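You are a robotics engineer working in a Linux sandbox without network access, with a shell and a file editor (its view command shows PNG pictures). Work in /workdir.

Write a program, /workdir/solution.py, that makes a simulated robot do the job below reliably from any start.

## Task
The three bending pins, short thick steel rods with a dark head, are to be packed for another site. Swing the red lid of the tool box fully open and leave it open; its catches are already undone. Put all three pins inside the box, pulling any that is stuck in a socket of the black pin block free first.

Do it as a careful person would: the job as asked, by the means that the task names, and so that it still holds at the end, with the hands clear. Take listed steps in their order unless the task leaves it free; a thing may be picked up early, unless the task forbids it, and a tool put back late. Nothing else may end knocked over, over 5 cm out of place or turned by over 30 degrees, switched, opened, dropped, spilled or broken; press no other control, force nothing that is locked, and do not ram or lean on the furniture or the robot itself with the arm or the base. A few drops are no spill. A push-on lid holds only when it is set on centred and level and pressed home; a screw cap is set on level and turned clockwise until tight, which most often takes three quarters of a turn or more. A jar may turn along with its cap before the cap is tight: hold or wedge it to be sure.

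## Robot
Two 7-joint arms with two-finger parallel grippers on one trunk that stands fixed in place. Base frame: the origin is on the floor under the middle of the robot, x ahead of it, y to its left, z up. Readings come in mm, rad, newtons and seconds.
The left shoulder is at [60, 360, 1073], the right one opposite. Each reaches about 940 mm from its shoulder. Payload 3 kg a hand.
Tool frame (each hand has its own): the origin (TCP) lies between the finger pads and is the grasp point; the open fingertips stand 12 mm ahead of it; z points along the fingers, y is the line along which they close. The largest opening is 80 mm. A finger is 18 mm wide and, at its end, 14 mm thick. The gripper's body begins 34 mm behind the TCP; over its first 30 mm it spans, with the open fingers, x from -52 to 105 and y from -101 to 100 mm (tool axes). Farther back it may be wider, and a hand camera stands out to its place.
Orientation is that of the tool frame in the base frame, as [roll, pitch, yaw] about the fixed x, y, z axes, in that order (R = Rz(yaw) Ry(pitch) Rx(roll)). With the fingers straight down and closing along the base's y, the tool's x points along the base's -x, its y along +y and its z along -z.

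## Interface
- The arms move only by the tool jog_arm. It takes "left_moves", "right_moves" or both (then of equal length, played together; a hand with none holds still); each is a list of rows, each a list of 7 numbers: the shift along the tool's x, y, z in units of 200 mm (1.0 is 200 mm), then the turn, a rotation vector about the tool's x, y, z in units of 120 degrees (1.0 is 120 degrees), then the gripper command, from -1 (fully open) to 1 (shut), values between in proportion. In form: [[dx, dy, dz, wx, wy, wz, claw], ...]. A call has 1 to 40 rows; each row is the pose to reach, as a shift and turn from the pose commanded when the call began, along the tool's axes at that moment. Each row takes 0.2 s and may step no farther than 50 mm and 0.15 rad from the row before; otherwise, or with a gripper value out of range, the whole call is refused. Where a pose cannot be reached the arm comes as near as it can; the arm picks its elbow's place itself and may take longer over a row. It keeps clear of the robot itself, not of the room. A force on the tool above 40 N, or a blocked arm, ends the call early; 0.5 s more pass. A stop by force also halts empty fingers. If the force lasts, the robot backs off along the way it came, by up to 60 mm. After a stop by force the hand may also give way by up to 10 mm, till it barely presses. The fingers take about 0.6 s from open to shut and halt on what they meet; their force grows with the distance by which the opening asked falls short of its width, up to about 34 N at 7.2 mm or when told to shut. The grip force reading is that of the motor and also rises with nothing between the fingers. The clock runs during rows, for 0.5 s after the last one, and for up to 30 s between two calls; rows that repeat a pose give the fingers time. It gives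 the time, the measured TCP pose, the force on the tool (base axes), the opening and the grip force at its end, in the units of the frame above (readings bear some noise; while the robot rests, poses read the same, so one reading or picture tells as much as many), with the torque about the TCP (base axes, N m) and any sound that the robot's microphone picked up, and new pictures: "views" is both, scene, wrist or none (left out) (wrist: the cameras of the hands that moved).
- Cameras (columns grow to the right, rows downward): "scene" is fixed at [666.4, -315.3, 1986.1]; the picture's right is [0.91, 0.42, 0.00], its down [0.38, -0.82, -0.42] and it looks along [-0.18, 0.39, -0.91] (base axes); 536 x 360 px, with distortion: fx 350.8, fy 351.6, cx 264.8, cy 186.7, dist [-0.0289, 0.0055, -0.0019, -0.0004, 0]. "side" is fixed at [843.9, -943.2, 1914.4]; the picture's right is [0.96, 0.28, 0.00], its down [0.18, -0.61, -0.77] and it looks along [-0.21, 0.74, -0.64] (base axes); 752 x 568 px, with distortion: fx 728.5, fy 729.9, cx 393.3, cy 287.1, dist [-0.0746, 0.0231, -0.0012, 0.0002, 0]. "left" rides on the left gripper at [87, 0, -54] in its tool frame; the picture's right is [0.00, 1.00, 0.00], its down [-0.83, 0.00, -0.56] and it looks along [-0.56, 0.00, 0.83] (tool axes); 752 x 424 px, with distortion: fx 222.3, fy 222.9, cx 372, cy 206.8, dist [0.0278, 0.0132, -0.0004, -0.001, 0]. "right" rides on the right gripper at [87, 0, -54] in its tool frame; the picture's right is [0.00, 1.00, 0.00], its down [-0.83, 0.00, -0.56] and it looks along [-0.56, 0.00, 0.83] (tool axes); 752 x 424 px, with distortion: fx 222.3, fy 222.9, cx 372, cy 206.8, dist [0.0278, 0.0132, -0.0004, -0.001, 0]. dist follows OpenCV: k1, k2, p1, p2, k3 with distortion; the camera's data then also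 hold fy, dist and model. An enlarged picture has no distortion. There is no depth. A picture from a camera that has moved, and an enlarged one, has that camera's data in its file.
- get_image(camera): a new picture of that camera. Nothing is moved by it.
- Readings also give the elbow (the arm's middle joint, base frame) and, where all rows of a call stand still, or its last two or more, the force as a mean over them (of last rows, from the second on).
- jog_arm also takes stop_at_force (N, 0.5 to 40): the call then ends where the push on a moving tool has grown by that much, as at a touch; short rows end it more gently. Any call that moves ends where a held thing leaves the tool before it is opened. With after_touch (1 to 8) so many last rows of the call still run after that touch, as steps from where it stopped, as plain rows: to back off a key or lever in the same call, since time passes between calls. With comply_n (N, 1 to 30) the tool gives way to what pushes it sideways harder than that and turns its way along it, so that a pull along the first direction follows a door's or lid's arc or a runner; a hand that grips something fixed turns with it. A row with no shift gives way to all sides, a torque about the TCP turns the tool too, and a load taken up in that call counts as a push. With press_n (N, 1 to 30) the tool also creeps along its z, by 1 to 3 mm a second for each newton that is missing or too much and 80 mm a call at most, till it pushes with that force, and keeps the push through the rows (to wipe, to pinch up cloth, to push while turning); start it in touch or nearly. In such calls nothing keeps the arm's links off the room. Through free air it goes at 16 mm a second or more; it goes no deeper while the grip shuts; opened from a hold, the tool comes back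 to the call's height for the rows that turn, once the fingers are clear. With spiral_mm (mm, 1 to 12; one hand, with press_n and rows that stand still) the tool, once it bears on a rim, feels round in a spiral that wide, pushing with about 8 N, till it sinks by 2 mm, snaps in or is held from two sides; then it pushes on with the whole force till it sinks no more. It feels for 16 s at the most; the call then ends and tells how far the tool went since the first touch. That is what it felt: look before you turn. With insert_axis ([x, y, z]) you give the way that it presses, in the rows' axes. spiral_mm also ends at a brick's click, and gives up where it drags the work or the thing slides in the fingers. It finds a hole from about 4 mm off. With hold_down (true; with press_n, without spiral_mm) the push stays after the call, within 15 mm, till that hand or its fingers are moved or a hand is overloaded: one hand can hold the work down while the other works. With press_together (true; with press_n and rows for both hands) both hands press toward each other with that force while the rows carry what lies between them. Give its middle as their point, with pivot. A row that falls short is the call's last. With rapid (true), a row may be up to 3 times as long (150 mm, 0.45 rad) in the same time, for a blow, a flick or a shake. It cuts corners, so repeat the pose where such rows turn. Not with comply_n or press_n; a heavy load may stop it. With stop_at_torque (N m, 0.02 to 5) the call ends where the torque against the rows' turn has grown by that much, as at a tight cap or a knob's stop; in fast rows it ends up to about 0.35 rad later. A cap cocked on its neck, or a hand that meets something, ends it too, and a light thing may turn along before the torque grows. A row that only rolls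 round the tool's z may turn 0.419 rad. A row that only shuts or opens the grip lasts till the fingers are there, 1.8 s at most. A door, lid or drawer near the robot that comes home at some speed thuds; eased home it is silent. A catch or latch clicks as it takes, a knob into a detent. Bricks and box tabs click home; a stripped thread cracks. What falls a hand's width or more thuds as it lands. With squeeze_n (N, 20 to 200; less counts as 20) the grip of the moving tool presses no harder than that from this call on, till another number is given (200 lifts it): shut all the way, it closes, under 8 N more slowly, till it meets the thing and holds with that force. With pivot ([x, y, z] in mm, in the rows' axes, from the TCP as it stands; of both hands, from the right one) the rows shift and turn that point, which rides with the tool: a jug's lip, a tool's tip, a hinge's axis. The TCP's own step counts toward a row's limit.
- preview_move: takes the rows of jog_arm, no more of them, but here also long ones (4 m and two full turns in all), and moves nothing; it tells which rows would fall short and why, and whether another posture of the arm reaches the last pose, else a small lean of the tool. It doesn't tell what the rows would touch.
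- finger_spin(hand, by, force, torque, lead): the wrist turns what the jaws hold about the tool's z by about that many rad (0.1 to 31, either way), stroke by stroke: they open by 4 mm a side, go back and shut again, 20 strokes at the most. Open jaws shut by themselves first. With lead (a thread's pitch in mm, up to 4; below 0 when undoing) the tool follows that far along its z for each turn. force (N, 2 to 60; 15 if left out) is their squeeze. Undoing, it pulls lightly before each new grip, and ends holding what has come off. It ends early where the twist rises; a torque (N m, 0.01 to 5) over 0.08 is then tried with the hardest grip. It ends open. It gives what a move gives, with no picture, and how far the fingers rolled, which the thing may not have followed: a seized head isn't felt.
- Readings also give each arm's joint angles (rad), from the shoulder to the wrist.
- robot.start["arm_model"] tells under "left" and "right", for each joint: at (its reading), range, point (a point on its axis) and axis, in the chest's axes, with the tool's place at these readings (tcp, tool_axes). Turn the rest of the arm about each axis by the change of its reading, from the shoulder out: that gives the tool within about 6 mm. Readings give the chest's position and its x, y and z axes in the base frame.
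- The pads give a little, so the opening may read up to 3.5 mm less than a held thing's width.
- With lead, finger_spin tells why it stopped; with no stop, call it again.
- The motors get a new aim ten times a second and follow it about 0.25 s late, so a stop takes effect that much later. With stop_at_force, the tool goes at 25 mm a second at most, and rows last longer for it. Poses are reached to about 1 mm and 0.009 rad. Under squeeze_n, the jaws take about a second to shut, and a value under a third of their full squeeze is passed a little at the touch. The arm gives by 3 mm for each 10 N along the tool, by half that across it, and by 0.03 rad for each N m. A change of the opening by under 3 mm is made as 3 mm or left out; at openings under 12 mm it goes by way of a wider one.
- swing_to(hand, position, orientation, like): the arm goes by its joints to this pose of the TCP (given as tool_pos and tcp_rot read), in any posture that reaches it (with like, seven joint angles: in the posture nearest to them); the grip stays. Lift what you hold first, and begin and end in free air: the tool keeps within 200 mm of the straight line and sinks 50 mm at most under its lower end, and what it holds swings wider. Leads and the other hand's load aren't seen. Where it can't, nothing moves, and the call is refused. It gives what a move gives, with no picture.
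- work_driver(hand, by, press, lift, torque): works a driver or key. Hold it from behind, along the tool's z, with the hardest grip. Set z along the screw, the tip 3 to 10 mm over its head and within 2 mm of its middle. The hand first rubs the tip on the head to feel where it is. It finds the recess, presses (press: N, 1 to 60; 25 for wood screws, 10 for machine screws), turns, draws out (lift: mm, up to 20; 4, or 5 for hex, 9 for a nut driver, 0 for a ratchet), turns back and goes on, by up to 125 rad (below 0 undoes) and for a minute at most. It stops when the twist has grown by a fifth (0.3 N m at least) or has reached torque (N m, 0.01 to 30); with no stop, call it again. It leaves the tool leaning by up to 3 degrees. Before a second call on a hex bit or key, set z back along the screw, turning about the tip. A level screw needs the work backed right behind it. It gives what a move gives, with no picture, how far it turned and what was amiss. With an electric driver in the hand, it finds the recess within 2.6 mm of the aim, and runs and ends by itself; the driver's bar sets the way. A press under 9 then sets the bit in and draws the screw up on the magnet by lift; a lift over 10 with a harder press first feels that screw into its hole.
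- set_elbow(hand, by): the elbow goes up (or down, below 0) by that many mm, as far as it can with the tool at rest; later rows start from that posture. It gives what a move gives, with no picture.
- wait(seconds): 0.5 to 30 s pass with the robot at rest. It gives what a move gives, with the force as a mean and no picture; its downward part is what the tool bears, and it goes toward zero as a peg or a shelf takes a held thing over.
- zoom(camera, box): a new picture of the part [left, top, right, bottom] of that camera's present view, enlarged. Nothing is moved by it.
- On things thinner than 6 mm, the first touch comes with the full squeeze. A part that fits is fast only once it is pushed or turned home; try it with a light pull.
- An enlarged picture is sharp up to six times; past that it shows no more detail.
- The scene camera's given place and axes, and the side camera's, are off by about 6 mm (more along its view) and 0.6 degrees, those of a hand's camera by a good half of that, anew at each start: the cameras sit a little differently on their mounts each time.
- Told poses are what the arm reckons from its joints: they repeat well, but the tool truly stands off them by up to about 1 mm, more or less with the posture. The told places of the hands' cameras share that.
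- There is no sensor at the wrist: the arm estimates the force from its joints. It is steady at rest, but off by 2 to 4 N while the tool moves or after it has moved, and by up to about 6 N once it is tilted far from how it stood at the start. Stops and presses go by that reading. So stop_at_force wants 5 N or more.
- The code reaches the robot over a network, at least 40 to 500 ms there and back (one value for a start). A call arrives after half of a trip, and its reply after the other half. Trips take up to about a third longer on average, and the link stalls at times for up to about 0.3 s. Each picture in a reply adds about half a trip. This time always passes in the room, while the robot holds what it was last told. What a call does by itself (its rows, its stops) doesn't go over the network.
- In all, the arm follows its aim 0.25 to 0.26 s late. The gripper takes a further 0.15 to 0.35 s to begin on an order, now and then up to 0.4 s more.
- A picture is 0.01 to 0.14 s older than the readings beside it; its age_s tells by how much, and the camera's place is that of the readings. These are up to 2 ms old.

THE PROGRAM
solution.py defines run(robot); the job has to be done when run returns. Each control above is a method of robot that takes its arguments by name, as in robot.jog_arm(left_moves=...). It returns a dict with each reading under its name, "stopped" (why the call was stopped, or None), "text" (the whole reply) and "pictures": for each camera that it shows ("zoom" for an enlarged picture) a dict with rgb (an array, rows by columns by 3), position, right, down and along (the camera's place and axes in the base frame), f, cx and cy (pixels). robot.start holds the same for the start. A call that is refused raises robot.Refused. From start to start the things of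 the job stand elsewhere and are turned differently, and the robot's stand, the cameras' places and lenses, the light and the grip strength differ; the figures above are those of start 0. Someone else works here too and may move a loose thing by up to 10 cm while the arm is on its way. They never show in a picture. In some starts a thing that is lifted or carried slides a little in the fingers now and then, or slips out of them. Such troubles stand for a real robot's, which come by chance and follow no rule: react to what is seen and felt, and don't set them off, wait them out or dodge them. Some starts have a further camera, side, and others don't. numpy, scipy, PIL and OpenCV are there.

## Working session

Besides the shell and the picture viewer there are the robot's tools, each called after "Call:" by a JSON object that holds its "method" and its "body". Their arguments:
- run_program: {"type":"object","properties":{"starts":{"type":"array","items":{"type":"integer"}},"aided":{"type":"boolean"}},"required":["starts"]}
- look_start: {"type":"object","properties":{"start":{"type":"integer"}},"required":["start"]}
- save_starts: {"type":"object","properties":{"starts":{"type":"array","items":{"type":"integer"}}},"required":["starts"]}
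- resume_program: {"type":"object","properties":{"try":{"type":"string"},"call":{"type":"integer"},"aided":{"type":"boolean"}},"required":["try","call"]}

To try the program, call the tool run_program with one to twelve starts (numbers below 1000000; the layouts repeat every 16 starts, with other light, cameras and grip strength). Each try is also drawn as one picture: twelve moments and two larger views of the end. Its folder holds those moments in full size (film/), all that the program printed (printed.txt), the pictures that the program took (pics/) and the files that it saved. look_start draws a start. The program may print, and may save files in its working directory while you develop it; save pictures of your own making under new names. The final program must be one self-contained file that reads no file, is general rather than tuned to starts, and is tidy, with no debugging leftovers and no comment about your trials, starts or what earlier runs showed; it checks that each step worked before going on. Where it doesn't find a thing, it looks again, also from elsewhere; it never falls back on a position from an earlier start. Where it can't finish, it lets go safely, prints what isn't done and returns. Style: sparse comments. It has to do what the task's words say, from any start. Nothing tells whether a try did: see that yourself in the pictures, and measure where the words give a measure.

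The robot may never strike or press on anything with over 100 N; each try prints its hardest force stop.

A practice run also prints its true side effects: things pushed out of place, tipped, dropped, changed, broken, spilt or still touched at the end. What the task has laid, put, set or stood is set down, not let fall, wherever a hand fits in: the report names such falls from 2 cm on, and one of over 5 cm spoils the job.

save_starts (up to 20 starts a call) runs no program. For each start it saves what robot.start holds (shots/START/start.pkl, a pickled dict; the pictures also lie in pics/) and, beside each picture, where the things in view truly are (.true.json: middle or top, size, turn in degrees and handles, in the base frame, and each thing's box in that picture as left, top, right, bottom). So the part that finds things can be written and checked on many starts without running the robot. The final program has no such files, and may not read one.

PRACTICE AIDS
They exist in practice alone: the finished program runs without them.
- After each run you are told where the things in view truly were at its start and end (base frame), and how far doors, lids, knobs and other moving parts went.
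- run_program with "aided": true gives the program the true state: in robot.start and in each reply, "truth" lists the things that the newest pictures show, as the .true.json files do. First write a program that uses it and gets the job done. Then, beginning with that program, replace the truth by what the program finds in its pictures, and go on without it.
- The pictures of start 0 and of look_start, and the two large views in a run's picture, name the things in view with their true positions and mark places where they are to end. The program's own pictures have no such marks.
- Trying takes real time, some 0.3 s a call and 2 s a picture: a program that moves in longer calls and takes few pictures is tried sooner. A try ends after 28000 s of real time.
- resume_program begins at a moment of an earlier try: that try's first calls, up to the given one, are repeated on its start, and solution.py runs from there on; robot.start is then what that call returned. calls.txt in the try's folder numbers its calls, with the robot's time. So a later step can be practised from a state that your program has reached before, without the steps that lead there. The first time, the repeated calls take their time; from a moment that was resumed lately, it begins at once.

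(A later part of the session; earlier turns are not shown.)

```bash
cd /workdir/dev && cat p0_head.py p4a_view.py
```

```text
"""Opens the tool box by the tab of its lid and lays the three bending pins inside.

Lengths are in mm and angles in rad, in the robot's base frame unless said otherwise.
"""
from dataclasses import dataclass, replace
from itertools import product

import cv2
import numpy as np
from scipy import ndimage
from scipy.spatial.transform import Rotation

X, Y, Z = np.eye(3)
DEG = np.pi / 180

# Tool box, in its own frame: x to the front, y along the hinge, z up from the bench.
BOX_HALF = (103.0, 198.5)
WALL, FLOOR, RIM, LID_TOP, HANDLE_TOP = 4.0, 4.0, 124.0, 176.0, 210.0
HINGE = np.array([-105.5, 0.0, RIM])
TAB = np.array([113.0, 0.0, 130.0])
TAB_HALF = np.array([7.5, 35.0, 5.0])
LID_UPRIGHT, LID_OPEN = 83 * DEG, 105 * DEG

# Pins and pin block.
PINS = 3
PIN_LENGTH, HEAD_LENGTH, SHAFT_RADIUS, HEAD_RADIUS = 115.0, 15.0, 10.0, 12.5
LYING_HEIGHT = 11.0
BLOCK_HALF = (74.0, 25.0)
BLOCK_PLATE, SOCKET_TOP, SOCKET_PITCH, SOCKET_RADIUS = 8.0, 45.0, 50.0, 17.5

FINGERTIP = 12.0
CAMERA = np.array([87.0, 0.0, -54.0])
PAD_EDGE = np.array([(9.5, 4, 9.4), (9.5, 9, 9.4), (9.5, 9, -4.6), (-9.5, 9, -4.6), (-9.5, 4, -4.6)])
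BENCH = 900.0
WANTED_GAP = 14.0
JOINT_WEIGHTS = np.array([1, 1, 1, 1, 0.7, 0.7, 0.4])


class Trouble(Exception):
    """A step did not work; the caller may look again and retry."""


def unit(v):
    v = np.asarray(v, float)
    return v / np.linalg.norm(v, axis=-1, keepdims=True)


def turn(axis, angle):
    return Rotation.from_rotvec(np.asarray(axis, float) * angle).as_matrix()


def heading(angle):
    return np.array([np.cos(angle), np.sin(angle), 0.0])


def hand_frame(yaw, pitch=0.0, roll=0.0):
    """Fingers down, camera side toward yaw; pitch raises the camera side."""
    x = heading(yaw)
    return np.column_stack([x, np.cross(-Z, x), -Z]) @ turn(X, roll) @ turn(Y, pitch)


def blend(a, b, t):
    spin = Rotation.from_matrix(a[1].T @ b[1]).as_rotvec()
    return a[0] + (b[0] - a[0]) * t, a[1] @ turn(spin, t)


def solid(centre, half, axes=np.eye(3)):
    return np.asarray(centre, float), axes, np.asarray(half, float)


def distance_to(points, solids):
    nearest = np.full(points.shape[:-1], np.inf)
    for centre, axes, half in solids:
        q = np.abs((points - centre) @ axes) - half
        outside = np.sqrt((np.maximum(q, 0) ** 2).sum(-1))
        nearest = np.minimum(nearest, outside + np.minimum(q.max(-1), 0))
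    return nearest


def slab(half_x, half_y, radius, height):
    """Points round a level rectangle with rounded corners."""
    return np.array([[(half_x - radius) * a, (half_y - radius) * b, height] + heading(angle) * [a, b, 0] * radius
                     for a in (-1, 1) for b in (-1, 1) for angle in np.linspace(0, np.pi / 2, 4)])


def rod(start, end, radius):
    """Points round the two ends of a cylinder."""
    way = unit(end - start)
    side = unit(np.cross(way, X if abs(way[2]) > 0.8 else Z))
    angles = np.linspace(0, 2 * np.pi, 16, endpoint=False)[:, None]
    ring = radius * (side * np.cos(angles) + np.cross(way, side) * np.sin(angles))
    return np.vstack([start + ring, end + ring])


BODY_SHAPE = np.vstack([slab(*BOX_HALF, 15, z) for z in (0, RIM)])
LID_SHAPE = np.vstack([slab(104.5, 199.5, 15, RIM), slab(104.5, 199.5, 15, LID_TOP - 5),
                       slab(100, 196, 11, LID_TOP + 1)])
TAB_SHAPE = TAB + np.vstack([slab(*TAB_HALF[:2], 2, z * TAB_HALF[2]) for z in (-1, 1)])


@dataclass
class Box:
    origin: np.ndarray
    yaw: float
    lid: float = 0.0

    @property
    def axes(self):
        return turn(Z, self.yaw)

    @property
    def lid_axes(self):
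        return self.axes @ turn(Y, -self.lid)

    @property
    def opened(self):
        return replace(self, lid=LID_OPEN)

    def on_body(self, local):
        return self.origin + np.asarray(local, float) @ self.axes.T

    def on_lid(self, local):
        return self.on_body(HINGE) + (np.asarray(local, float) - HINGE) @ self.lid_axes.T

    def local(self, point):
        return (point - self.origin) @ self.axes

    @property
    def middle(self):
        return self.origin

    def moved(self, shift, spin):
        return Box(self.origin + shift, self.yaw + spin[2], self.lid)

    def edges(self, view):
        yield "red", view.outline(self.on_lid(LID_SHAPE), 10)
        if self.lid:
            yield "dark", view.outline(self.on_body(BODY_SHAPE), 10)
        else:  # seen at a low angle, the lid's sides mirror the bench and don't look red
            yield "red", view.outline(self.on_lid(LID_SHAPE[LID_SHAPE[:, 2] > RIM + 10]), 10)
        yield "red", view.outline(self.on_lid(TAB_SHAPE), 2.5)

    def covers(self, points):
        return (np.abs(self.local(points)[..., :2]) < BOX_HALF).all(-1)

    def screens(self):
        return self.solids() + [solid(self.on_body(Z * RIM / 2), [*BOX_HALF, RIM / 2], self.axes)]

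    def solids(self):
        a, b = BOX_HALF
        body = []
        for s in (-1, 1):
            body += [([s * (a - WALL / 2), 0, RIM / 2], [WALL / 2, b, RIM / 2]),
                     ([0, s * (b - WALL / 2), RIM / 2], [a, WALL / 2, RIM / 2]),
                     ([a + 25, s * 112, 86], [25, 22, 14])]
        lid = [([0, 0, (RIM + LID_TOP) / 2], [a + 1.5, b + 1, (LID_TOP - RIM) / 2]),
               ([0, 0, (LID_TOP + HANDLE_TOP) / 2], [10, 76, (HANDLE_TOP - LID_TOP) / 2])]
        if self.lid == LID_OPEN:
            lid.append((TAB, [TAB_HALF[0], 135, TAB_HALF[2]]))
        return ([solid(self.on_body(c), h, self.axes) for c, h in body]
                + [solid(self.on_lid(c), h, self.lid_axes) for c, h in lid])


@dataclass(eq=False)
class Pin:
    top: np.ndarray
    way: np.ndarray

    def at(self, length):
        return self.top + self.way * length

    @property
    def middle(self):
        return self.at(PIN_LENGTH / 2)

    @property
    def yaw(self):
        return np.arctan2(self.way[1], self.way[0])

    @property
    def upright(self):
        return self.way[2] < -0.8

    def moved(self, shift, spin):
        way = turn(spin, 1) @ self.way
        return Pin(self.middle + shift - way * PIN_LENGTH / 2, way)

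    def edges(self, view):
        yield "dark", view.outline(rod(self.top, self.at(HEAD_LENGTH), HEAD_RADIUS - 1), 2)
        if self.upright:
            yield "dark", view.outline(rod(self.at(78), self.at(PIN_LENGTH), SOCKET_RADIUS), 4)
        else:
            # The shaft's flanks mirror the wood, so only a narrower band looks like steel.
            yield "not wood", view.outline(rod(self.at(HEAD_LENGTH), self.at(PIN_LENGTH - 1), 7), 3)

    def solids(self):
        side = unit(np.cross(self.way, X if self.upright else Z))
        axes = np.column_stack([self.way, side, np.cross(self.way, side)])
        return [solid(self.middle, [PIN_LENGTH / 2, HEAD_RADIUS, HEAD_RADIUS], axes)]


@dataclass
class Block:
    origin: np.ndarray
    yaw: float

    @property
    def middle(self):
        return self.origin

    def moved(self, shift, spin):
        return Block(self.origin + shift, self.yaw + spin[2])

    def edges(self, view):
        plate = np.vstack([slab(*BLOCK_HALF, 1, z) for z in (0, BLOCK_PLATE)])
        yield "dark", view.outline(self.origin + plate @ turn(Z, self.yaw).T, 4)
        for socket in self.sockets():
            yield "dark", view.outline(rod(socket + Z * BLOCK_PLATE, socket + Z * SOCKET_TOP, SOCKET_RADIUS), 4)

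    def sockets(self):
        return [self.origin + heading(self.yaw) * SOCKET_PITCH * k for k in (-1, 0, 1)]

    def solids(self):
        halves = [*BLOCK_HALF, BLOCK_PLATE], [SOCKET_PITCH + SOCKET_RADIUS, SOCKET_RADIUS, SOCKET_TOP]
        return [solid(self.origin, half, turn(Z, self.yaw)) for half in halves]


def ramp(values, zero, one):
    return np.clip((values - zero) / (one - zero), 0, 1)


def tints(rgb):
    """Red over green and green over blue as log ratios, and the brightness."""
    rgb = rgb.astype(np.float32)
    logs = np.log(cv2.GaussianBlur(rgb, (0, 0), 0.6) + 4)
    return logs[..., 0] - logs[..., 1], logs[..., 1] - logs[..., 2], rgb.max(2)


def wood_colour(rgb):
    """Tints and brightness of the bench, which is a little warmer than the greys whatever the colour cast."""
    colours = np.stack(tints(rgb), -1).reshape(-1, 3)
    colours = colours[colours[:, 2] > 0.45 * np.median(colours[:, 2])]
    grey = np.median(colours[colours[:, 1] < np.percentile(colours[:, 1], 45)], axis=0)
    red, warm, _ = (colours - grey).T
    wooden = (red > 0) & (red < 0.28) & (warm > 0.13) & (warm < 0.38)
    return np.median(colours[wooden], axis=0) if wooden.mean() > 0.01 else grey + [0.11, 0.22, 0]


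def first_hit(origin, points, solids):
    """Where the lines of sight enter a solid, as a share of the way to the points."""
    first = np.full(points.shape[:-1], np.inf)
    for centre, axes, half in solids:
        start, way = (origin - centre) @ axes, (points - origin) @ axes + 1e-9
        a, b = (-half - start) / way, (half - start) / way
        near, far = np.minimum(a, b).max(-1), np.maximum(a, b).min(-1)
        first = np.where((near < far) & (far > 0), np.minimum(first, near), first)
    return first


class View:
    """A picture with its camera, and how red, dark and wooden each pixel looks."""

    def __init__(self, picture, wood):
        self.axes = np.column_stack([picture[name] for name in ("right", "down", "along")])
        self.place = np.array(picture["position"], float)
        self.focal = np.array([picture["f"], picture.get("fy", picture["f"])])
        self.centre = np.array([picture["cx"], picture["cy"]])
        self.dist = np.array(picture.get("dist", np.zeros(5)), float)
        self.size = np.array(picture["rgb"].shape[1::-1])
        self.opening = None
        red, warm, value = tints(picture["rgb"])
        red, warm, value = red - wood[0], warm - wood[1], value / wood[2]
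        wooden = ramp(warm, -0.15, -0.04) * ramp(warm, 0.3, 0.2) * ramp(red, 0.4, 0.25) * ramp(value, 0.25, 0.45)
        self.maps = {"red": ramp(red, 0.2, 0.75) * ramp(warm - 0.3 * red, 0.1, -0.05),
                     "dark": ramp(value, 0.75, 0.3), "wood": wooden, "not wood": 1 - wooden,
                     "light": np.log(value + 0.05)}

    def project(self, points):
        """Pixels of the points, and which of them are in the picture and clear of the fingers."""
        local = (points - self.place) @ self.axes
        x, y = np.clip(np.moveaxis(local[..., :2] / np.maximum(local[..., 2:], 1), -1, 0), -3, 3)
        k1, k2, p1, p2, k3 = self.dist
        r = x * x + y * y
        gain = 1 + r * (k1 + r * (k2 + r * k3))
        pixels = self.centre + self.focal * np.stack([x * gain + 2 * p1 * x * y + p2 * (r + 2 * x * x),
                                                      y * gain + 2 * p2 * x * y + p1 * (r + 2 * y * y)], -1)
        seen = (local[..., 2] > 20) & (r < 4) & (pixels > 1).all(-1) & (pixels < self.size - 2).all(-1)
        if self.opening is not None:
            beside = np.abs(x) * 93 - self.opening / 2
            seen &= (y < 0.27) | (y < 0.78) & ((beside < -6) | (beside > 85 * y - 4))
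        return pixels, seen

    def sample(self, name, points):
        pixels, seen = self.project(points)
        values = ndimage.map_coordinates(self.maps[name], np.moveaxis(pixels[..., ::-1], -1, 0),
                                         order=1, mode="nearest")
        return values, seen

    def along(self, corners, inside, spacing):
        """Points along a line of corners, with the normals that point away from inside as seen here."""
        edges = np.diff(corners, axis=0)
        ends = np.concatenate([[0], np.cumsum(np.linalg.norm(edges, axis=1))])
        marks = np.arange(spacing / 2, ends[-1], spacing)
        k = np.searchsorted(ends, marks) - 1
        points = corners[k] + unit(edges[k]) * (marks - ends[k])[:, None]
        normals = unit(np.cross(edges[k], points - self.place) + 1e-9)
        return points, normals * np.sign(((points - inside) * normals).sum(1, keepdims=True))

    def outline(self, cloud, spacing):
        """The rim of a convex part, as seen here."""
        middle = cloud.mean(0)
        toward = unit(middle - self.place)
        side = unit(np.cross(toward, [0.6, 0.8, 0.01]))
        local = (cloud - self.place) @ np.column_stack([side, np.cross(toward, side), toward])
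        flat = 1000 * local[:, :2] / np.maximum(local[:, 2:], 5)
        hull = cv2.convexHull(flat.astype(np.float32), returnPoints=False).ravel()
        return self.along(cloud[np.append(hull, hull[0])], middle, spacing)

    def contrasts(self, name, points, normals, reach, blur, screens=()):
        """How strongly a look ends at 41 offsets along each normal, within twice reach; and which are seen."""
        offsets = np.linspace(-2.8, 2.8, 57)[:, None] * reach
        values, seen = self.sample(name, points[:, None] + normals[:, None] * offsets)
        width = 10 * blur / reach
        fall = ndimage.gaussian_filter1d(values, width, order=1, mode="nearest") * width * -2.5
        seen = ndimage.minimum_filter1d(seen, 5) & (first_hit(self.place, points, screens) > 1)[:, None]
        return (np.clip(fall, 0, 1) * seen)[:, 8:-8], seen[:, 28]


def fit(views, thing, reach, shifts=None, turns=(Z,), screens=()):
    """Moves a thing till its outline lies on the pictures' edges; gives it and the share that does."""
    shifts = turn(Z, thing.yaw).T[:2] if shifts is None else shifts
    count = len(shifts) + len(turns)
    steps = {4: 5, 5: 3}.get(count, 8)
    grid = np.stack(np.meshgrid(*[np.linspace(-1, 1, 2 * steps + 1)] * count), -1).reshape(-1, count)
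    while True:
        blur = max(0.8 * reach / steps, 0.8)
        rows = [(*view.contrasts(name, points, normals, reach, blur, screens), points, normals)
                for view in views for name, (points, normals) in thing.edges(view)]
        contrasts, seen, points, normals = (np.concatenate(column) for column in zip(*rows))
        if seen.sum() < 8:
            return thing, 0.0
        contrasts, points, normals = contrasts[seen], points[seen], normals[seen]
        radius = np.linalg.norm(points - thing.middle, axis=1).max()
        moves = np.array([[*way, 0, 0, 0] for way in shifts] + [[0, 0, 0, *axis / radius] for axis in turns])
        levers = np.hstack([normals, np.cross(points - thing.middle, normals)]) @ moves.T
        score = -0.002 * len(points) * (grid ** 2).sum(1)
        for lever, contrast in zip(levers, contrasts):
            score += np.interp(grid @ lever, np.linspace(-2, 2, 41), contrast)
        motion = reach * grid[score.argmax()] @ moves
        thing = thing.moved(motion[:3], motion[3:])
        if reach < 2.1:
            return thing, float((contrasts.max(1) > 0.2).mean())
        reach = max(2, reach * min(0.55, 2.2 / steps))


@dataclass
class Pads:
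    """The edges of the dark pads against the pale fingers, which show where a hand's camera really sits."""
    middle: np.ndarray
    frame: np.ndarray
    opening: float

    def moved(self, shift, spin):
        return Pads(self.middle + shift, turn(spin, 1) @ self.frame, self.opening)

    def edges(self, view):
        for side in (-1, 1):
            corners = self.middle + (PAD_EDGE + Y * self.opening / 2) * [1, side, 1] @ self.frame.T
            yield "dark", view.along(corners, corners.mean(0), 1.0)


class HandCamera:
    """Places a hand's pictures by the tool's pose and by what they show of the pads."""

    def __init__(self, picture):
        self.wood = wood_colour(picture["rgb"])
        self.mounts = []

    def view(self, picture, pose, opening):
        place, frame = pose
        view = View(picture, self.wood)
        if opening > 70:
            pads, _ = fit([view], Pads(place, frame, opening), 12, view.axes.T, ())
            pads, share = fit([view], pads, 2, view.axes.T, [view.axes[:, 2]])
            if share > 0.8:
                self.mounts.append(np.vstack([view.place - pads.middle, view.axes.T]) @ pads.frame)
        if self.mounts:
            mount = np.median(self.mounts, axis=0) @ frame.T
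            view.place, view.axes = place + mount[0], mount[1:].T
        view.opening = opening
        return view
```

```bash
cd /workdir/dev && (python3 mockrun.py 1 3 5 7 9 11 13 15 > m1.txt 2>&1 &  python3 mockrun.py 0 2 4 6 8 10 12 14 > m2.txt 2>&1; wait); cat m1.txt m2.txt | cut -c1-260
```

```text
1 3 210s cpu33 |r(65,87)g14 relay(620,-270)g14 lidr[30 30  1]g14 |r(0,64)g14 box(76)g12 |r(65,87)g14 box(28)g10 |r(0,64)g14 box(-20)g12 # dish12@fetch_pin stand21@fetch_pin edge122(0.00) top230
3 3 290s cpu33 lidl[30 30  1]g14 |l(-12,64)g14 box(76)g12 |r(65,87)g14 relay(580,-210)g14 |l(15,64)g14 box(4)g11 |r(65,87)g14 relay(580,-210)g14 |l(15,64)g14 box(-52)g11 # dish27@lay edge117(0.00) top429
5 3 186s cpu22 lidl[30  0  1]g14 |r(65,87)g14 box(-94)g12 |r(65,87)g14 box(-38)g12 |r(0,64)g14 box(28)g12 # dish19@fetch_pin edge151(0.00) top226
7 3 232s cpu43 lidl[30  0  1]g14 shiftlg14 lidl[30  0  1]g14 |l(65,87)g14 box(-68)g10 |r(65,87)g14 box(-2)g12 |l(30,76)g14 box(54)g13 #  edge167(0.00) top231
9 3 177s cpu30 lidl[30 15  1]g14 |r(65,87)g14 box(76)g10 |r(65,87)g14 box(28)g10 |r(0,64)g14 box(-20)g12 # dish12@fetch_pin edge167(0.00) top228
11 3 181s cpu29 lidr[30 30  1]g14 |r(0,64)g14 box(76)g12 |r(65,87)g14 box(28)g10 |r(65,87)g14 box(-20)g10 # dish12@fetch_pin edge124(0.00) top244
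13 3 233s cpu31 lidl[40 15 -1]g14 |r(65,87)g14 box(66)g12 |r(0,64)g14 box(4)g12 |r(55,87)g12 relay(600,-210)g14 |l(15,64)g14 box(-52)g11 # dish12@fetch_pin edge62(0.00) top456
15 3 185s cpu29 lidr[30 30  1]g14 |r(0,64)g14 box(76)g12 |r(65,87)g14 box(28)g10 |r(55,87)g14 box(-20)g11 # dish19@fetch_pin edge116(0.00) top332
0 3 204s cpu19 lidr[40 60 -1]g14 |r(0,64)g14 box(-76)g12 |r(65,87)g14 box(-28)g10 |r(70,106)g5 box(20)g9 # dish12@fetch_pin edge155(0.00) top260
2 3 186s cpu22 lidr[30 45  1]g14 |r(0,64)g14 box(76)g12 |r(65,87)g14 box(28)g10 |r(65,87)g14 box(-20)g10 # dish12@fetch_pin edge107(0.00) top294
4 3 197s cpu23 lidl[22  0  1]g14 |r(65,87)g14 box(-68)g10 |r(65,87)g14 box(-20)g9 |r(0,64)g14 box(28)g12 # dish12@fetch_pin edge167(0.00) top233
6 3 337s cpu58 lidl[30 15  1]g14 |r(65,87)g14 relay(580,-170)g14 |l(0,76)g14 box(44)g12 |r(0,64)g14 relay(580,-170)g14 |l(0,55)g14 box(-4)g12 |r(65,87)g14 relay(580,-170)g14 |l(0,64)g14 box(-60)g12 # dish19@fetch_pin edge76(0.00) top397
8 3 243s cpu40 lidl[40  0 -1]g14 |r(65,87)g14 box(68)g10 |l(-12,55)g14 box(20)g12 |r(65,87)g14 relay(580,-150)g14 |l(0,55)g14 box(-28)g12 # vice10@open_lid edge93(0.00) top440
10 3 198s cpu31 lidl[40  0 -1]g14 |r(65,87)g14 box(66)g12 |l(-12,55)g14 box(-4)g12 |l(45,87)g10 box(-74)g8 # vice-2@open_lid jaws18@open_lid edge119(0.00) top446
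12 3 176s cpu38 lidl[22 15  1]g14 |l(65,87)g14 box(76)g10 |l(55,87)g14 box(28)g11 |l(-12,55)g14 box(-20)g12 #  edge167(0.00) top222
14 3 200s cpu38 lidl[30 30  1]g14 |l(65,87)g14 box(76)g10 |l(45,87)g14 box(6)g8 |l(-12,55)g14 box(-60)g12 # vice29@open_lid edge163(0.00) top452
```

```bash
cd /workdir/dev && cat p4b_find.py p3_arm.py
```

```text
class TopView:
    """What several pictures show of one level, on a grid. Patterns are rows of look, weight and area."""
    STEP = 3.0

    def __init__(self, views, centre, half, screens=(), yaw=0.0):
        x, y = np.meshgrid(*[np.arange(-h, h + 1, self.STEP) for h in half], indexing="ij")
        self.points, self.yaw = centre + np.stack([x, y, 0 * x], -1) @ turn(Z, yaw).T, yaw
        self.views, self.weights, self.layers = views, [], {}
        for view in views:
            seen = view.project(self.points)[1] & (first_hit(view.place, self.points, screens) > 1)
            distance = np.linalg.norm(self.points - view.place, axis=-1)
            self.weights.append(seen * ((view.place[2] - centre[2]) / distance) ** 3 * 400 / distance)
        self.known = sum(self.weights) > 0

    def layer(self, name):
        """The mean look in each cell, and a half where no picture shows it."""
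        if name not in self.layers:
            total = sum(view.sample(name, self.points)[0] * w for view, w in zip(self.views, self.weights))
            self.layers[name] = ((total + 5e-7) / (sum(self.weights) + 1e-6)).astype(np.float32)
        return self.layers[name]

    def search(self, pattern, angles, count, apart):
        """The best places for a pattern: score, point and heading."""
        x, y = np.mgrid[-36:37, -36:37] * self.STEP
        best, bearing = np.full(self.known.shape, -np.inf), np.zeros(self.known.shape)
        for angle in angles:
            along, across = x * np.cos(angle) + y * np.sin(angle), np.abs(y * np.cos(angle) - x * np.sin(angle))
            kernels = {}
            for name, weight, start, end, inner, outer in pattern:
                area = ramp(np.minimum(along - start, end - along), -1.5, 1.5) * (across >= inner) \
                    * ramp(outer - across, -1.5, 1.5)
                kernels[name] = kernels.get(name, 0) + weight * area / area.sum()
            score = sum(cv2.filter2D(self.layer(name) - 0.5, -1, kernel, borderType=cv2.BORDER_CONSTANT)
                        for name, kernel in kernels.items())
            bearing[score > best] = angle
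            best = np.maximum(best, score)
        found = []
        for _ in range(count):
            cell = np.unravel_index(best.argmax(), best.shape)
            found.append((best[cell], self.points[cell], self.yaw + bearing[cell]))
            offset = (self.points - self.points[cell]) @ turn(Z, found[-1][2])
            best[(np.abs(offset[..., :2]) < apart).all(-1)] = -np.inf
        return found


BLOCK_PATTERN = [("dark", 1, -68, 68, 0, 20), ("wood", 0.6, -75, 75, 45, 60),
                 ("wood", 0.2, 88, 104, 0, 25), ("wood", 0.2, -104, -88, 0, 25)]
PIN_PATTERN = [("wood", -1, -40, 54, 0, 6), ("wood", 1, -55, 55, 14, 22), ("wood", 0.3, 64, 74, 0, 8),
               ("dark", 0.8, -55, -44, 0, 8), ("dark", -0.3, -35, 54, 0, 6)]
PACKED_PATTERN = [("light", 1, -46, 46, 0, 7), ("light", -1, -46, 46, 12, 19)]
BENCH_MIDDLE, BENCH_HALF = np.array([650.0, 0.0, 0.0]), (400, 750)
LOW_CLUTTER = 40.0


def mean_look(views, name, points, screens=()):
    """The mean look of the points in each picture that shows most of them."""
    looks = []
    for view in views:
        values, seen = view.sample(name, points)
        seen &= first_hit(view.place, points, screens) > 1
        if seen.mean() > 0.6:
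            looks.append(values[seen].mean())
    return looks


def large_patches(mask, share):
    """The patches of a mask that have at least this share of the largest one's area."""
    labels, _ = ndimage.label(mask)
    areas = np.bincount(labels[mask], minlength=1)
    return mask & (areas[labels] >= share * areas.max())


def best_fit(fits):
    return max(fits, key=lambda item: item[1], default=(None, 0))


def tab_evidence(views, box):
    """Above 0 where the pictures show a tab at this lid's front, below 0 where they show none."""
    x, y = np.meshgrid(np.arange(109, 124, 2.0), [-70, -60, -50, -24, -8, 8, 24, 50, 60, 70])
    points = box.on_lid(np.stack([x, y, 0 * x + TAB[2]], -1))
    total = 0.0
    for view in views:
        red, seen = view.sample("red", points)
        front, _, height = box.local(view.place) - TAB
        if seen.all() and -0.1 * height < front < 2 * height:
            total += (red[3:7].mean(0) - red[np.r_[:3, 7:10]].mean(0)).max() - 0.25
    return total


def facing_right_way(views, box):
    if box.lid:
        return box
    return max(box, box.moved(np.zeros(3), Z * np.pi), key=lambda way: tab_evidence(views, way))


def spot_box(views, bench):
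    """The box, shut or open, from the largest red patch; None if no lid fits it."""
    found = []
    for lid in (0.0, LID_OPEN):
        middle = Box(np.zeros(3), 0.0, lid).on_lid(Z * (LID_TOP - 15))
        top = TopView(views, BENCH_MIDDLE + Z * (bench + middle[2]), BENCH_HALF)
        patch = top.points[large_patches(top.layer("red") > 0.6, 1.0)]
        if len(patch) < 100:
            continue
        centre, (length, width), angle = cv2.minAreaRect(patch[:, :2].astype(np.float32))
        for yaw in (angle + 90 * (length > width) + np.array([0, 180])) * DEG:
            origin = np.array([*centre, bench]) - heading(yaw) * middle[0]
            found.append(fit(views, Box(origin, yaw, lid), 60))
    box, share = best_fit(found)
    if box and len(views) > 1:
        lifted, better = fit(views, box, 50, (X, Y, Z))
        if abs(lifted.origin[2] - bench) > 10 and better > share + 0.15:
            box, share = lifted, better
    return facing_right_way(views, box) if share > 0.45 else None


def raised_lid_angle(view, box):
    def support(angle):
        contrasts, seen = view.contrasts("red", *view.outline(replace(box, lid=angle).on_lid(LID_SHAPE), 10), 2, 1.2)
        return contrasts.max(1).sum() / max(seen.sum(), 1)

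    angle = max(np.arange(85, 111, 2.5) * DEG, key=support)
    return angle if angle < LID_OPEN - 6 * DEG else LID_OPEN


def refind_box(view, guess):
    """The box near where it was, with its lid at any angle; None if the picture doesn't bear that out."""
    box, share = fit([view], guess, 30)
    if share < 0.72:
        angles = [*np.arange(0, 96, 5) * DEG, LID_OPEN]
        others = [fit([view], replace(guess, lid=angle), 12) for angle in angles]
        box, share = best_fit([(box, share), fit([view], guess, 110)] + others)
    if box.lid > LID_UPRIGHT:
        box = replace(box, lid=raised_lid_angle(view, box))
    return facing_right_way([view], box) if share > 0.6 else None


def spot_block(views, box):
    screens = box.screens()
    top = TopView(views, BENCH_MIDDLE + Z * (box.origin[2] + 12), BENCH_HALF, screens)
    found = []
    for score, place, yaw in top.search(BLOCK_PATTERN, np.arange(0, 180, 10) * DEG, 4, 60):
        block, share = fit(views, Block(place - Z * 12, yaw), 20, screens=screens)
        found.append((block, score + 2 * share))
    block, score = best_fit(found)
    return block if score > 1.3 else None


def is_standing(views, pin, screens):
    """Nearly every picture is dark where the head would be, and most show steel just over the socket."""
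    head = mean_look(views, "dark", rod(pin.at(3), pin.at(HEAD_LENGTH - 3), 5), screens)
    shaft = mean_look(views, "dark", rod(pin.at(60), pin.at(72), 4), screens)
    return np.quantile(head or 0, 0.3) > 0.65 and np.median(shaft or 0) < 0.85


def standing_pins(views, box, block):
    pins = [Pin(socket + Z * (BLOCK_PLATE + PIN_LENGTH), -Z) for socket in block.sockets()]
    return [pin for pin in pins if is_standing(views, pin, box.screens())]


def shows_head_and_steel(views, pin, screens):
    shaft, head = rod(pin.at(40), pin.at(PIN_LENGTH - 8), 4), rod(pin.at(3), pin.at(HEAD_LENGTH - 3), 6)
    return max(mean_look(views, "dark", head, screens), default=0) > 0.25 and \
        all(min(mean_look(views, name, shaft, screens), default=0) < limit
            for name, limit in (("red", 0.35), ("dark", 0.8), ("wood", 0.3)))


def lying_pins(views, screens, block, centre, half):
    """Steel rods with a dark end on the wood, the clearest first. Against the block, only one flank shows."""
    found, beside = [], block.solids() if block else []
    screens = screens + beside
    for score, place, yaw in TopView(views, centre, half, screens).search(
            PIN_PATTERN, np.arange(0, 360, 7.5) * DEG, 10, (70, 16)):
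        if score > 0.8:
            pin, share = fit(views, Pin(place - heading(yaw) * PIN_LENGTH / 2, heading(yaw)), 8, screens=screens)
            bonus = 0.67 if 8 < distance_to(pin.middle, beside) < 20 else 0.27
            total = score + share + bonus * shows_head_and_steel(views, pin, screens)
            if total > 1.94:
                found.append((total, pin))
    return distinct([pin for _, pin in sorted(found, key=lambda item: -item[0])])


def packed_pins(views, box):
    """Bright streaks on the dark floor of the box."""
    top = TopView(views, box.on_body(Z * (FLOOR + 14)), np.array(BOX_HALF) - WALL - 3, box.solids(), box.yaw)
    top.layers["light"] = np.where(top.known, top.layer("light") - np.median(top.layer("light")) + 0.5, 0.5)
    streaks = top.search(PACKED_PATTERN, np.arange(0, 180, 5) * DEG, PINS, (85, 15))
    return distinct([Pin(place - heading(yaw) * PIN_LENGTH / 2 - Z * 3, heading(yaw))
                     for score, place, yaw in streaks if score > 0.56])


def distinct(pins):
    return [pin for k, pin in enumerate(pins)
            if all(distance_to(pin.middle, other.solids()) > 3 for other in pins[:k])]


@dataclass
class Socketed:
    """A standing pin together with its block, whose long edges steady the fit."""
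    pin: Pin
    block: Block

    @property
    def middle(self):
        return self.pin.middle

    @property
    def yaw(self):
        return self.block.yaw

    def moved(self, shift, spin):
        return Socketed(self.pin.moved(shift, spin), self.block.moved(shift, spin))

    def edges(self, view):
        return [*self.pin.edges(view), *self.block.edges(view)]


def refind_pin(view, pin, box, block):
    """The pin as seen from close by, or None."""
    screens = box.screens()
    if pin.upright:
        found, share = fit([view], Socketed(pin, block), 10, turns=(), screens=screens)
        return found.pin if share > 0.3 and is_standing([view], found.pin, screens) else None
    near = lying_pins([view], screens, block, pin.middle, (170, 170))
    return min(near, key=lambda other: np.linalg.norm(other.middle - pin.middle), default=None)


class Worktop:
    """The front edge of the bench, its bare spots, and the other things that lie on it."""

    def __init__(self, views, box, things):
        solids = [part for thing in things if thing for part in thing.solids()]
        top = TopView(views, BENCH_MIDDLE + Z * box.origin[2], BENCH_HALF, box.screens() + solids)
        wood = (top.layer("wood") > 0.75) | (distance_to(top.points, solids) < 20)
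        wood = large_patches(ndimage.binary_closing(wood, iterations=3), 0.2)
        self.edge = np.median(top.points[wood.argmax(0), 0, 0][wood.any(0)])
        bare = (ndimage.distance_transform_edt(wood) * top.STEP > 75) & (self.margin(top.points) > 90)
        self.spots = top.points[::10, ::10][bare[::10, ::10]]
        clutter = ~wood & top.known & (self.margin(top.points) > 15) & (distance_to(top.points, box.screens()) > 30)
        self.corner, self.to_clutter = top.points[0, 0], ndimage.distance_transform_edt(~clutter) * top.STEP

    def margin(self, points):
        return points[..., 0] - self.edge

    def clearance(self, points):
        x, y, z = np.moveaxis(points - self.corner, -1, 0)
        beside = ndimage.map_coordinates(self.to_clutter, np.array([x, y]) / TopView.STEP, order=0, mode="nearest")
        return np.hypot(beside, np.maximum(z - LOW_CLUTTER, 0))
class Router:
    """Finds short hops from one posture to another along a clear way of little risk."""

    def __init__(self, chain, hand, room, hazard, ends):
        self.chain, self.hand, self.room, self.hazard, self.ends = chain, hand, room, hazard, np.array(ends)
        self.end_gaps = room.clearance(chain, self.ends, hand)
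        self.slack = min(0.05, chain.joint_room(self.ends[:1])[0] - 0.01)

    @staticmethod
    def legs(ways):
        return (np.abs(np.diff(ways, axis=-2)) * JOINT_WEIGHTS).max(-1)

    def by_risk(self, ways):
        places = self.chain.forward(np.linspace(ways[:, :-1], ways[:, 1:], 6, axis=2).reshape(-1, 7))[0]
        risks = self.hazard(places).reshape(len(ways), -1, 6).mean(2)
        lengths = np.linalg.norm(np.diff(places.reshape(len(ways), -1, 6, 3), axis=2), axis=3).sum(2)
        legs = self.legs(ways)
        return np.argsort((risks * (legs + lengths / 400 + 0.2 * (legs > 0.004))).sum(1))

    def is_clear(self, way, wanted, steps=13):
        postures = np.linspace(way[:-1], way[1:], steps).reshape(-1, 7)
        from_ends = np.abs(postures[:, None] - self.ends).max(2)
        needed = np.minimum(wanted, (self.end_gaps - 1 + 40 * from_ends).min(1))
        return (self.chain.joint_room(postures) > self.slack).all() and \
            (self.room.clearance(self.chain, postures, self.hand) >= needed).all()

    def find(self, rng, n=500):
        """Straight there, or by two raised corners; None if no way is clear."""
        now, goal = self.ends
        share = np.sort(rng.choice([0, 0, 0.25, 0.5, 0.75, 1, 1], (n, 2)), axis=1)
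        corners = now + (goal - now) * share.reshape(-1, 1)
        place, frame = self.chain.forward(corners)
        size = np.repeat(np.linspace(0, 1, n) ** 0.7, 2)[:, None]
        place += rng.uniform([-240, -170, 0], [140, 170, 330], (2 * n, 3)) * size
        place[:, 2] = np.maximum(place[:, 2], np.repeat(self.room.bench + rng.uniform(-300, 480, n), 2))
        corners = self.chain.solve(corners, place, frame, 12)[0].reshape(n, 2, 7)
        corners[0] = self.ends
        ways = np.concatenate([np.tile(now, (n, 1, 1)), corners, np.tile(goal, (n, 1, 1))], axis=1)
        for wanted, way in product((14, 6), ways[self.by_risk(ways)]):
            if self.is_clear(way, wanted, 6):
                hops = np.array([now] + [hop for a, b, leg in zip(way, way[1:], self.legs(way)) if leg > 0.004
                                         for hop in np.linspace(a, b, int(leg / 0.55) + 2)[1:]])
                if len(hops) == 1 or self.is_clear(hops, wanted):
                    return hops
        return None

    def eased(self, hops, rng, n=60):
        """Shifts each hop to where the way is less risky, never into a dip or a tighter spot."""
        for _, k in product(range(5), range(1, len(hops) - 1)):
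            neighbours = hops[[k - 1, k + 1]]
            postures = hops[k] + 0.4 * rng.random((n, 2)) ** 2 @ (neighbours - hops[k])
            place, frame = self.chain.forward(postures)
            place += rng.normal(0, [25, 25, 45], (n, 3))
            place[:, 2] = np.maximum(place[:, 2], self.chain.forward(neighbours)[0][:, 2].min())
            ways = np.tile(hops[k - 1:k + 2], (n + 1, 1, 1))
            ways[1:, 1] = self.chain.solve(postures, place, frame, 4)[0]
            wanted = 25 if self.is_clear(ways[0], 20) else 14
            hops[k] = next(ways[i, 1] for i in self.by_risk(ways)
                           if i == 0 or self.legs(ways[i]).max() < 0.7 and self.is_clear(ways[i], wanted))
        return hops


class Arm:
    """Moves one arm, and knows its latest readings and how it holds a pin."""

    def __init__(self, job, side):
        self.job, self.robot, self.side = job, job.robot, side
        self.chain = Chain(self.robot.start, side)
        self.camera = HandCamera(self.robot.start["pictures"][side])
        self.aim, self.claw = self.pose, -1.0
        self.grip, self.parked = None, False

    def reading(self, name):
        return np.array(self.job.reply[f"{self.side}_{name}"], float)

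    @property
    def pose(self):
        return self.reading("tool_pos"), Rotation.from_euler("xyz", self.reading("tcp_rot")).as_matrix()

    @property
    def posture(self):
        return self.reading("joint angles")

    @property
    def opening(self):
        return float(self.reading("opening"))

    def view(self, reply=None):
        reply = reply or self.robot.get_image(camera=self.side)
        return self.camera.view(reply["pictures"][self.side], self.pose, self.opening)

    def is_at(self, pose, distance, angle=0.08):
        place, frame = self.pose
        return (np.linalg.norm(place - pose[0]) < distance
                and Rotation.from_matrix(frame.T @ pose[1]).magnitude() < angle)

    def arrived(self, reply, pose):
        self.job.reply = reply
        there = not reply["stopped"] and self.is_at(pose, 10)
        self.aim = pose if there else self.pose
        if self.grip and not is_pin_wide(self.opening):
            self.grip = None
            self.job.note_lost_pin(self.pose[0])
        return there

    def jog(self, poses, step=25.0, **options):
        """Goes through the poses in straight lines; tells whether it got to the last one."""
        path, last = [], self.aim
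        for pose in poses:
            angle = Rotation.from_matrix(last[1].T @ pose[1]).magnitude()
            n = int(max(np.linalg.norm(pose[0] - last[0]) / step, angle / min(0.12, step / 100))) + 1
            path += [blend(last, pose, (k + 1) / n) for k in range(n)]
            last = pose
        for first in range(0, len(path), 40):
            part = path[first:first + 40]
            place, frame = self.aim
            rows = [[*((p - place) @ frame / 200).tolist(),
                     *(Rotation.from_matrix(frame.T @ R).as_rotvec() / (120 * DEG)).tolist(), self.claw]
                    for p, R in part]
            if not self.arrived(self.robot.jog_arm(**{f"{self.side}_moves": rows}, **options), part[-1]):
                return False
        return True

    def set_fingers(self, opening, **options):
        self.claw = float(np.clip(1 - opening / 40, -1, 1))
        self.jog([self.aim] * 5, **options)

    def swing(self, posture):
        """Goes by the joints, or else by the same poses in rows; tells whether it got there."""
        poses = list(zip(*self.chain.forward(np.linspace(self.posture, posture, 7)[1:])))
        place, frame = poses[-1]
        try:
            reply = self.robot.swing_to(hand=self.side, position=place.tolist(), like=posture.tolist(),
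                                        orientation=Rotation.from_matrix(frame).as_euler("xyz").tolist())
        except self.robot.Refused:
            return self.jog(poses)
        return self.arrived(reply, poses[-1])
```

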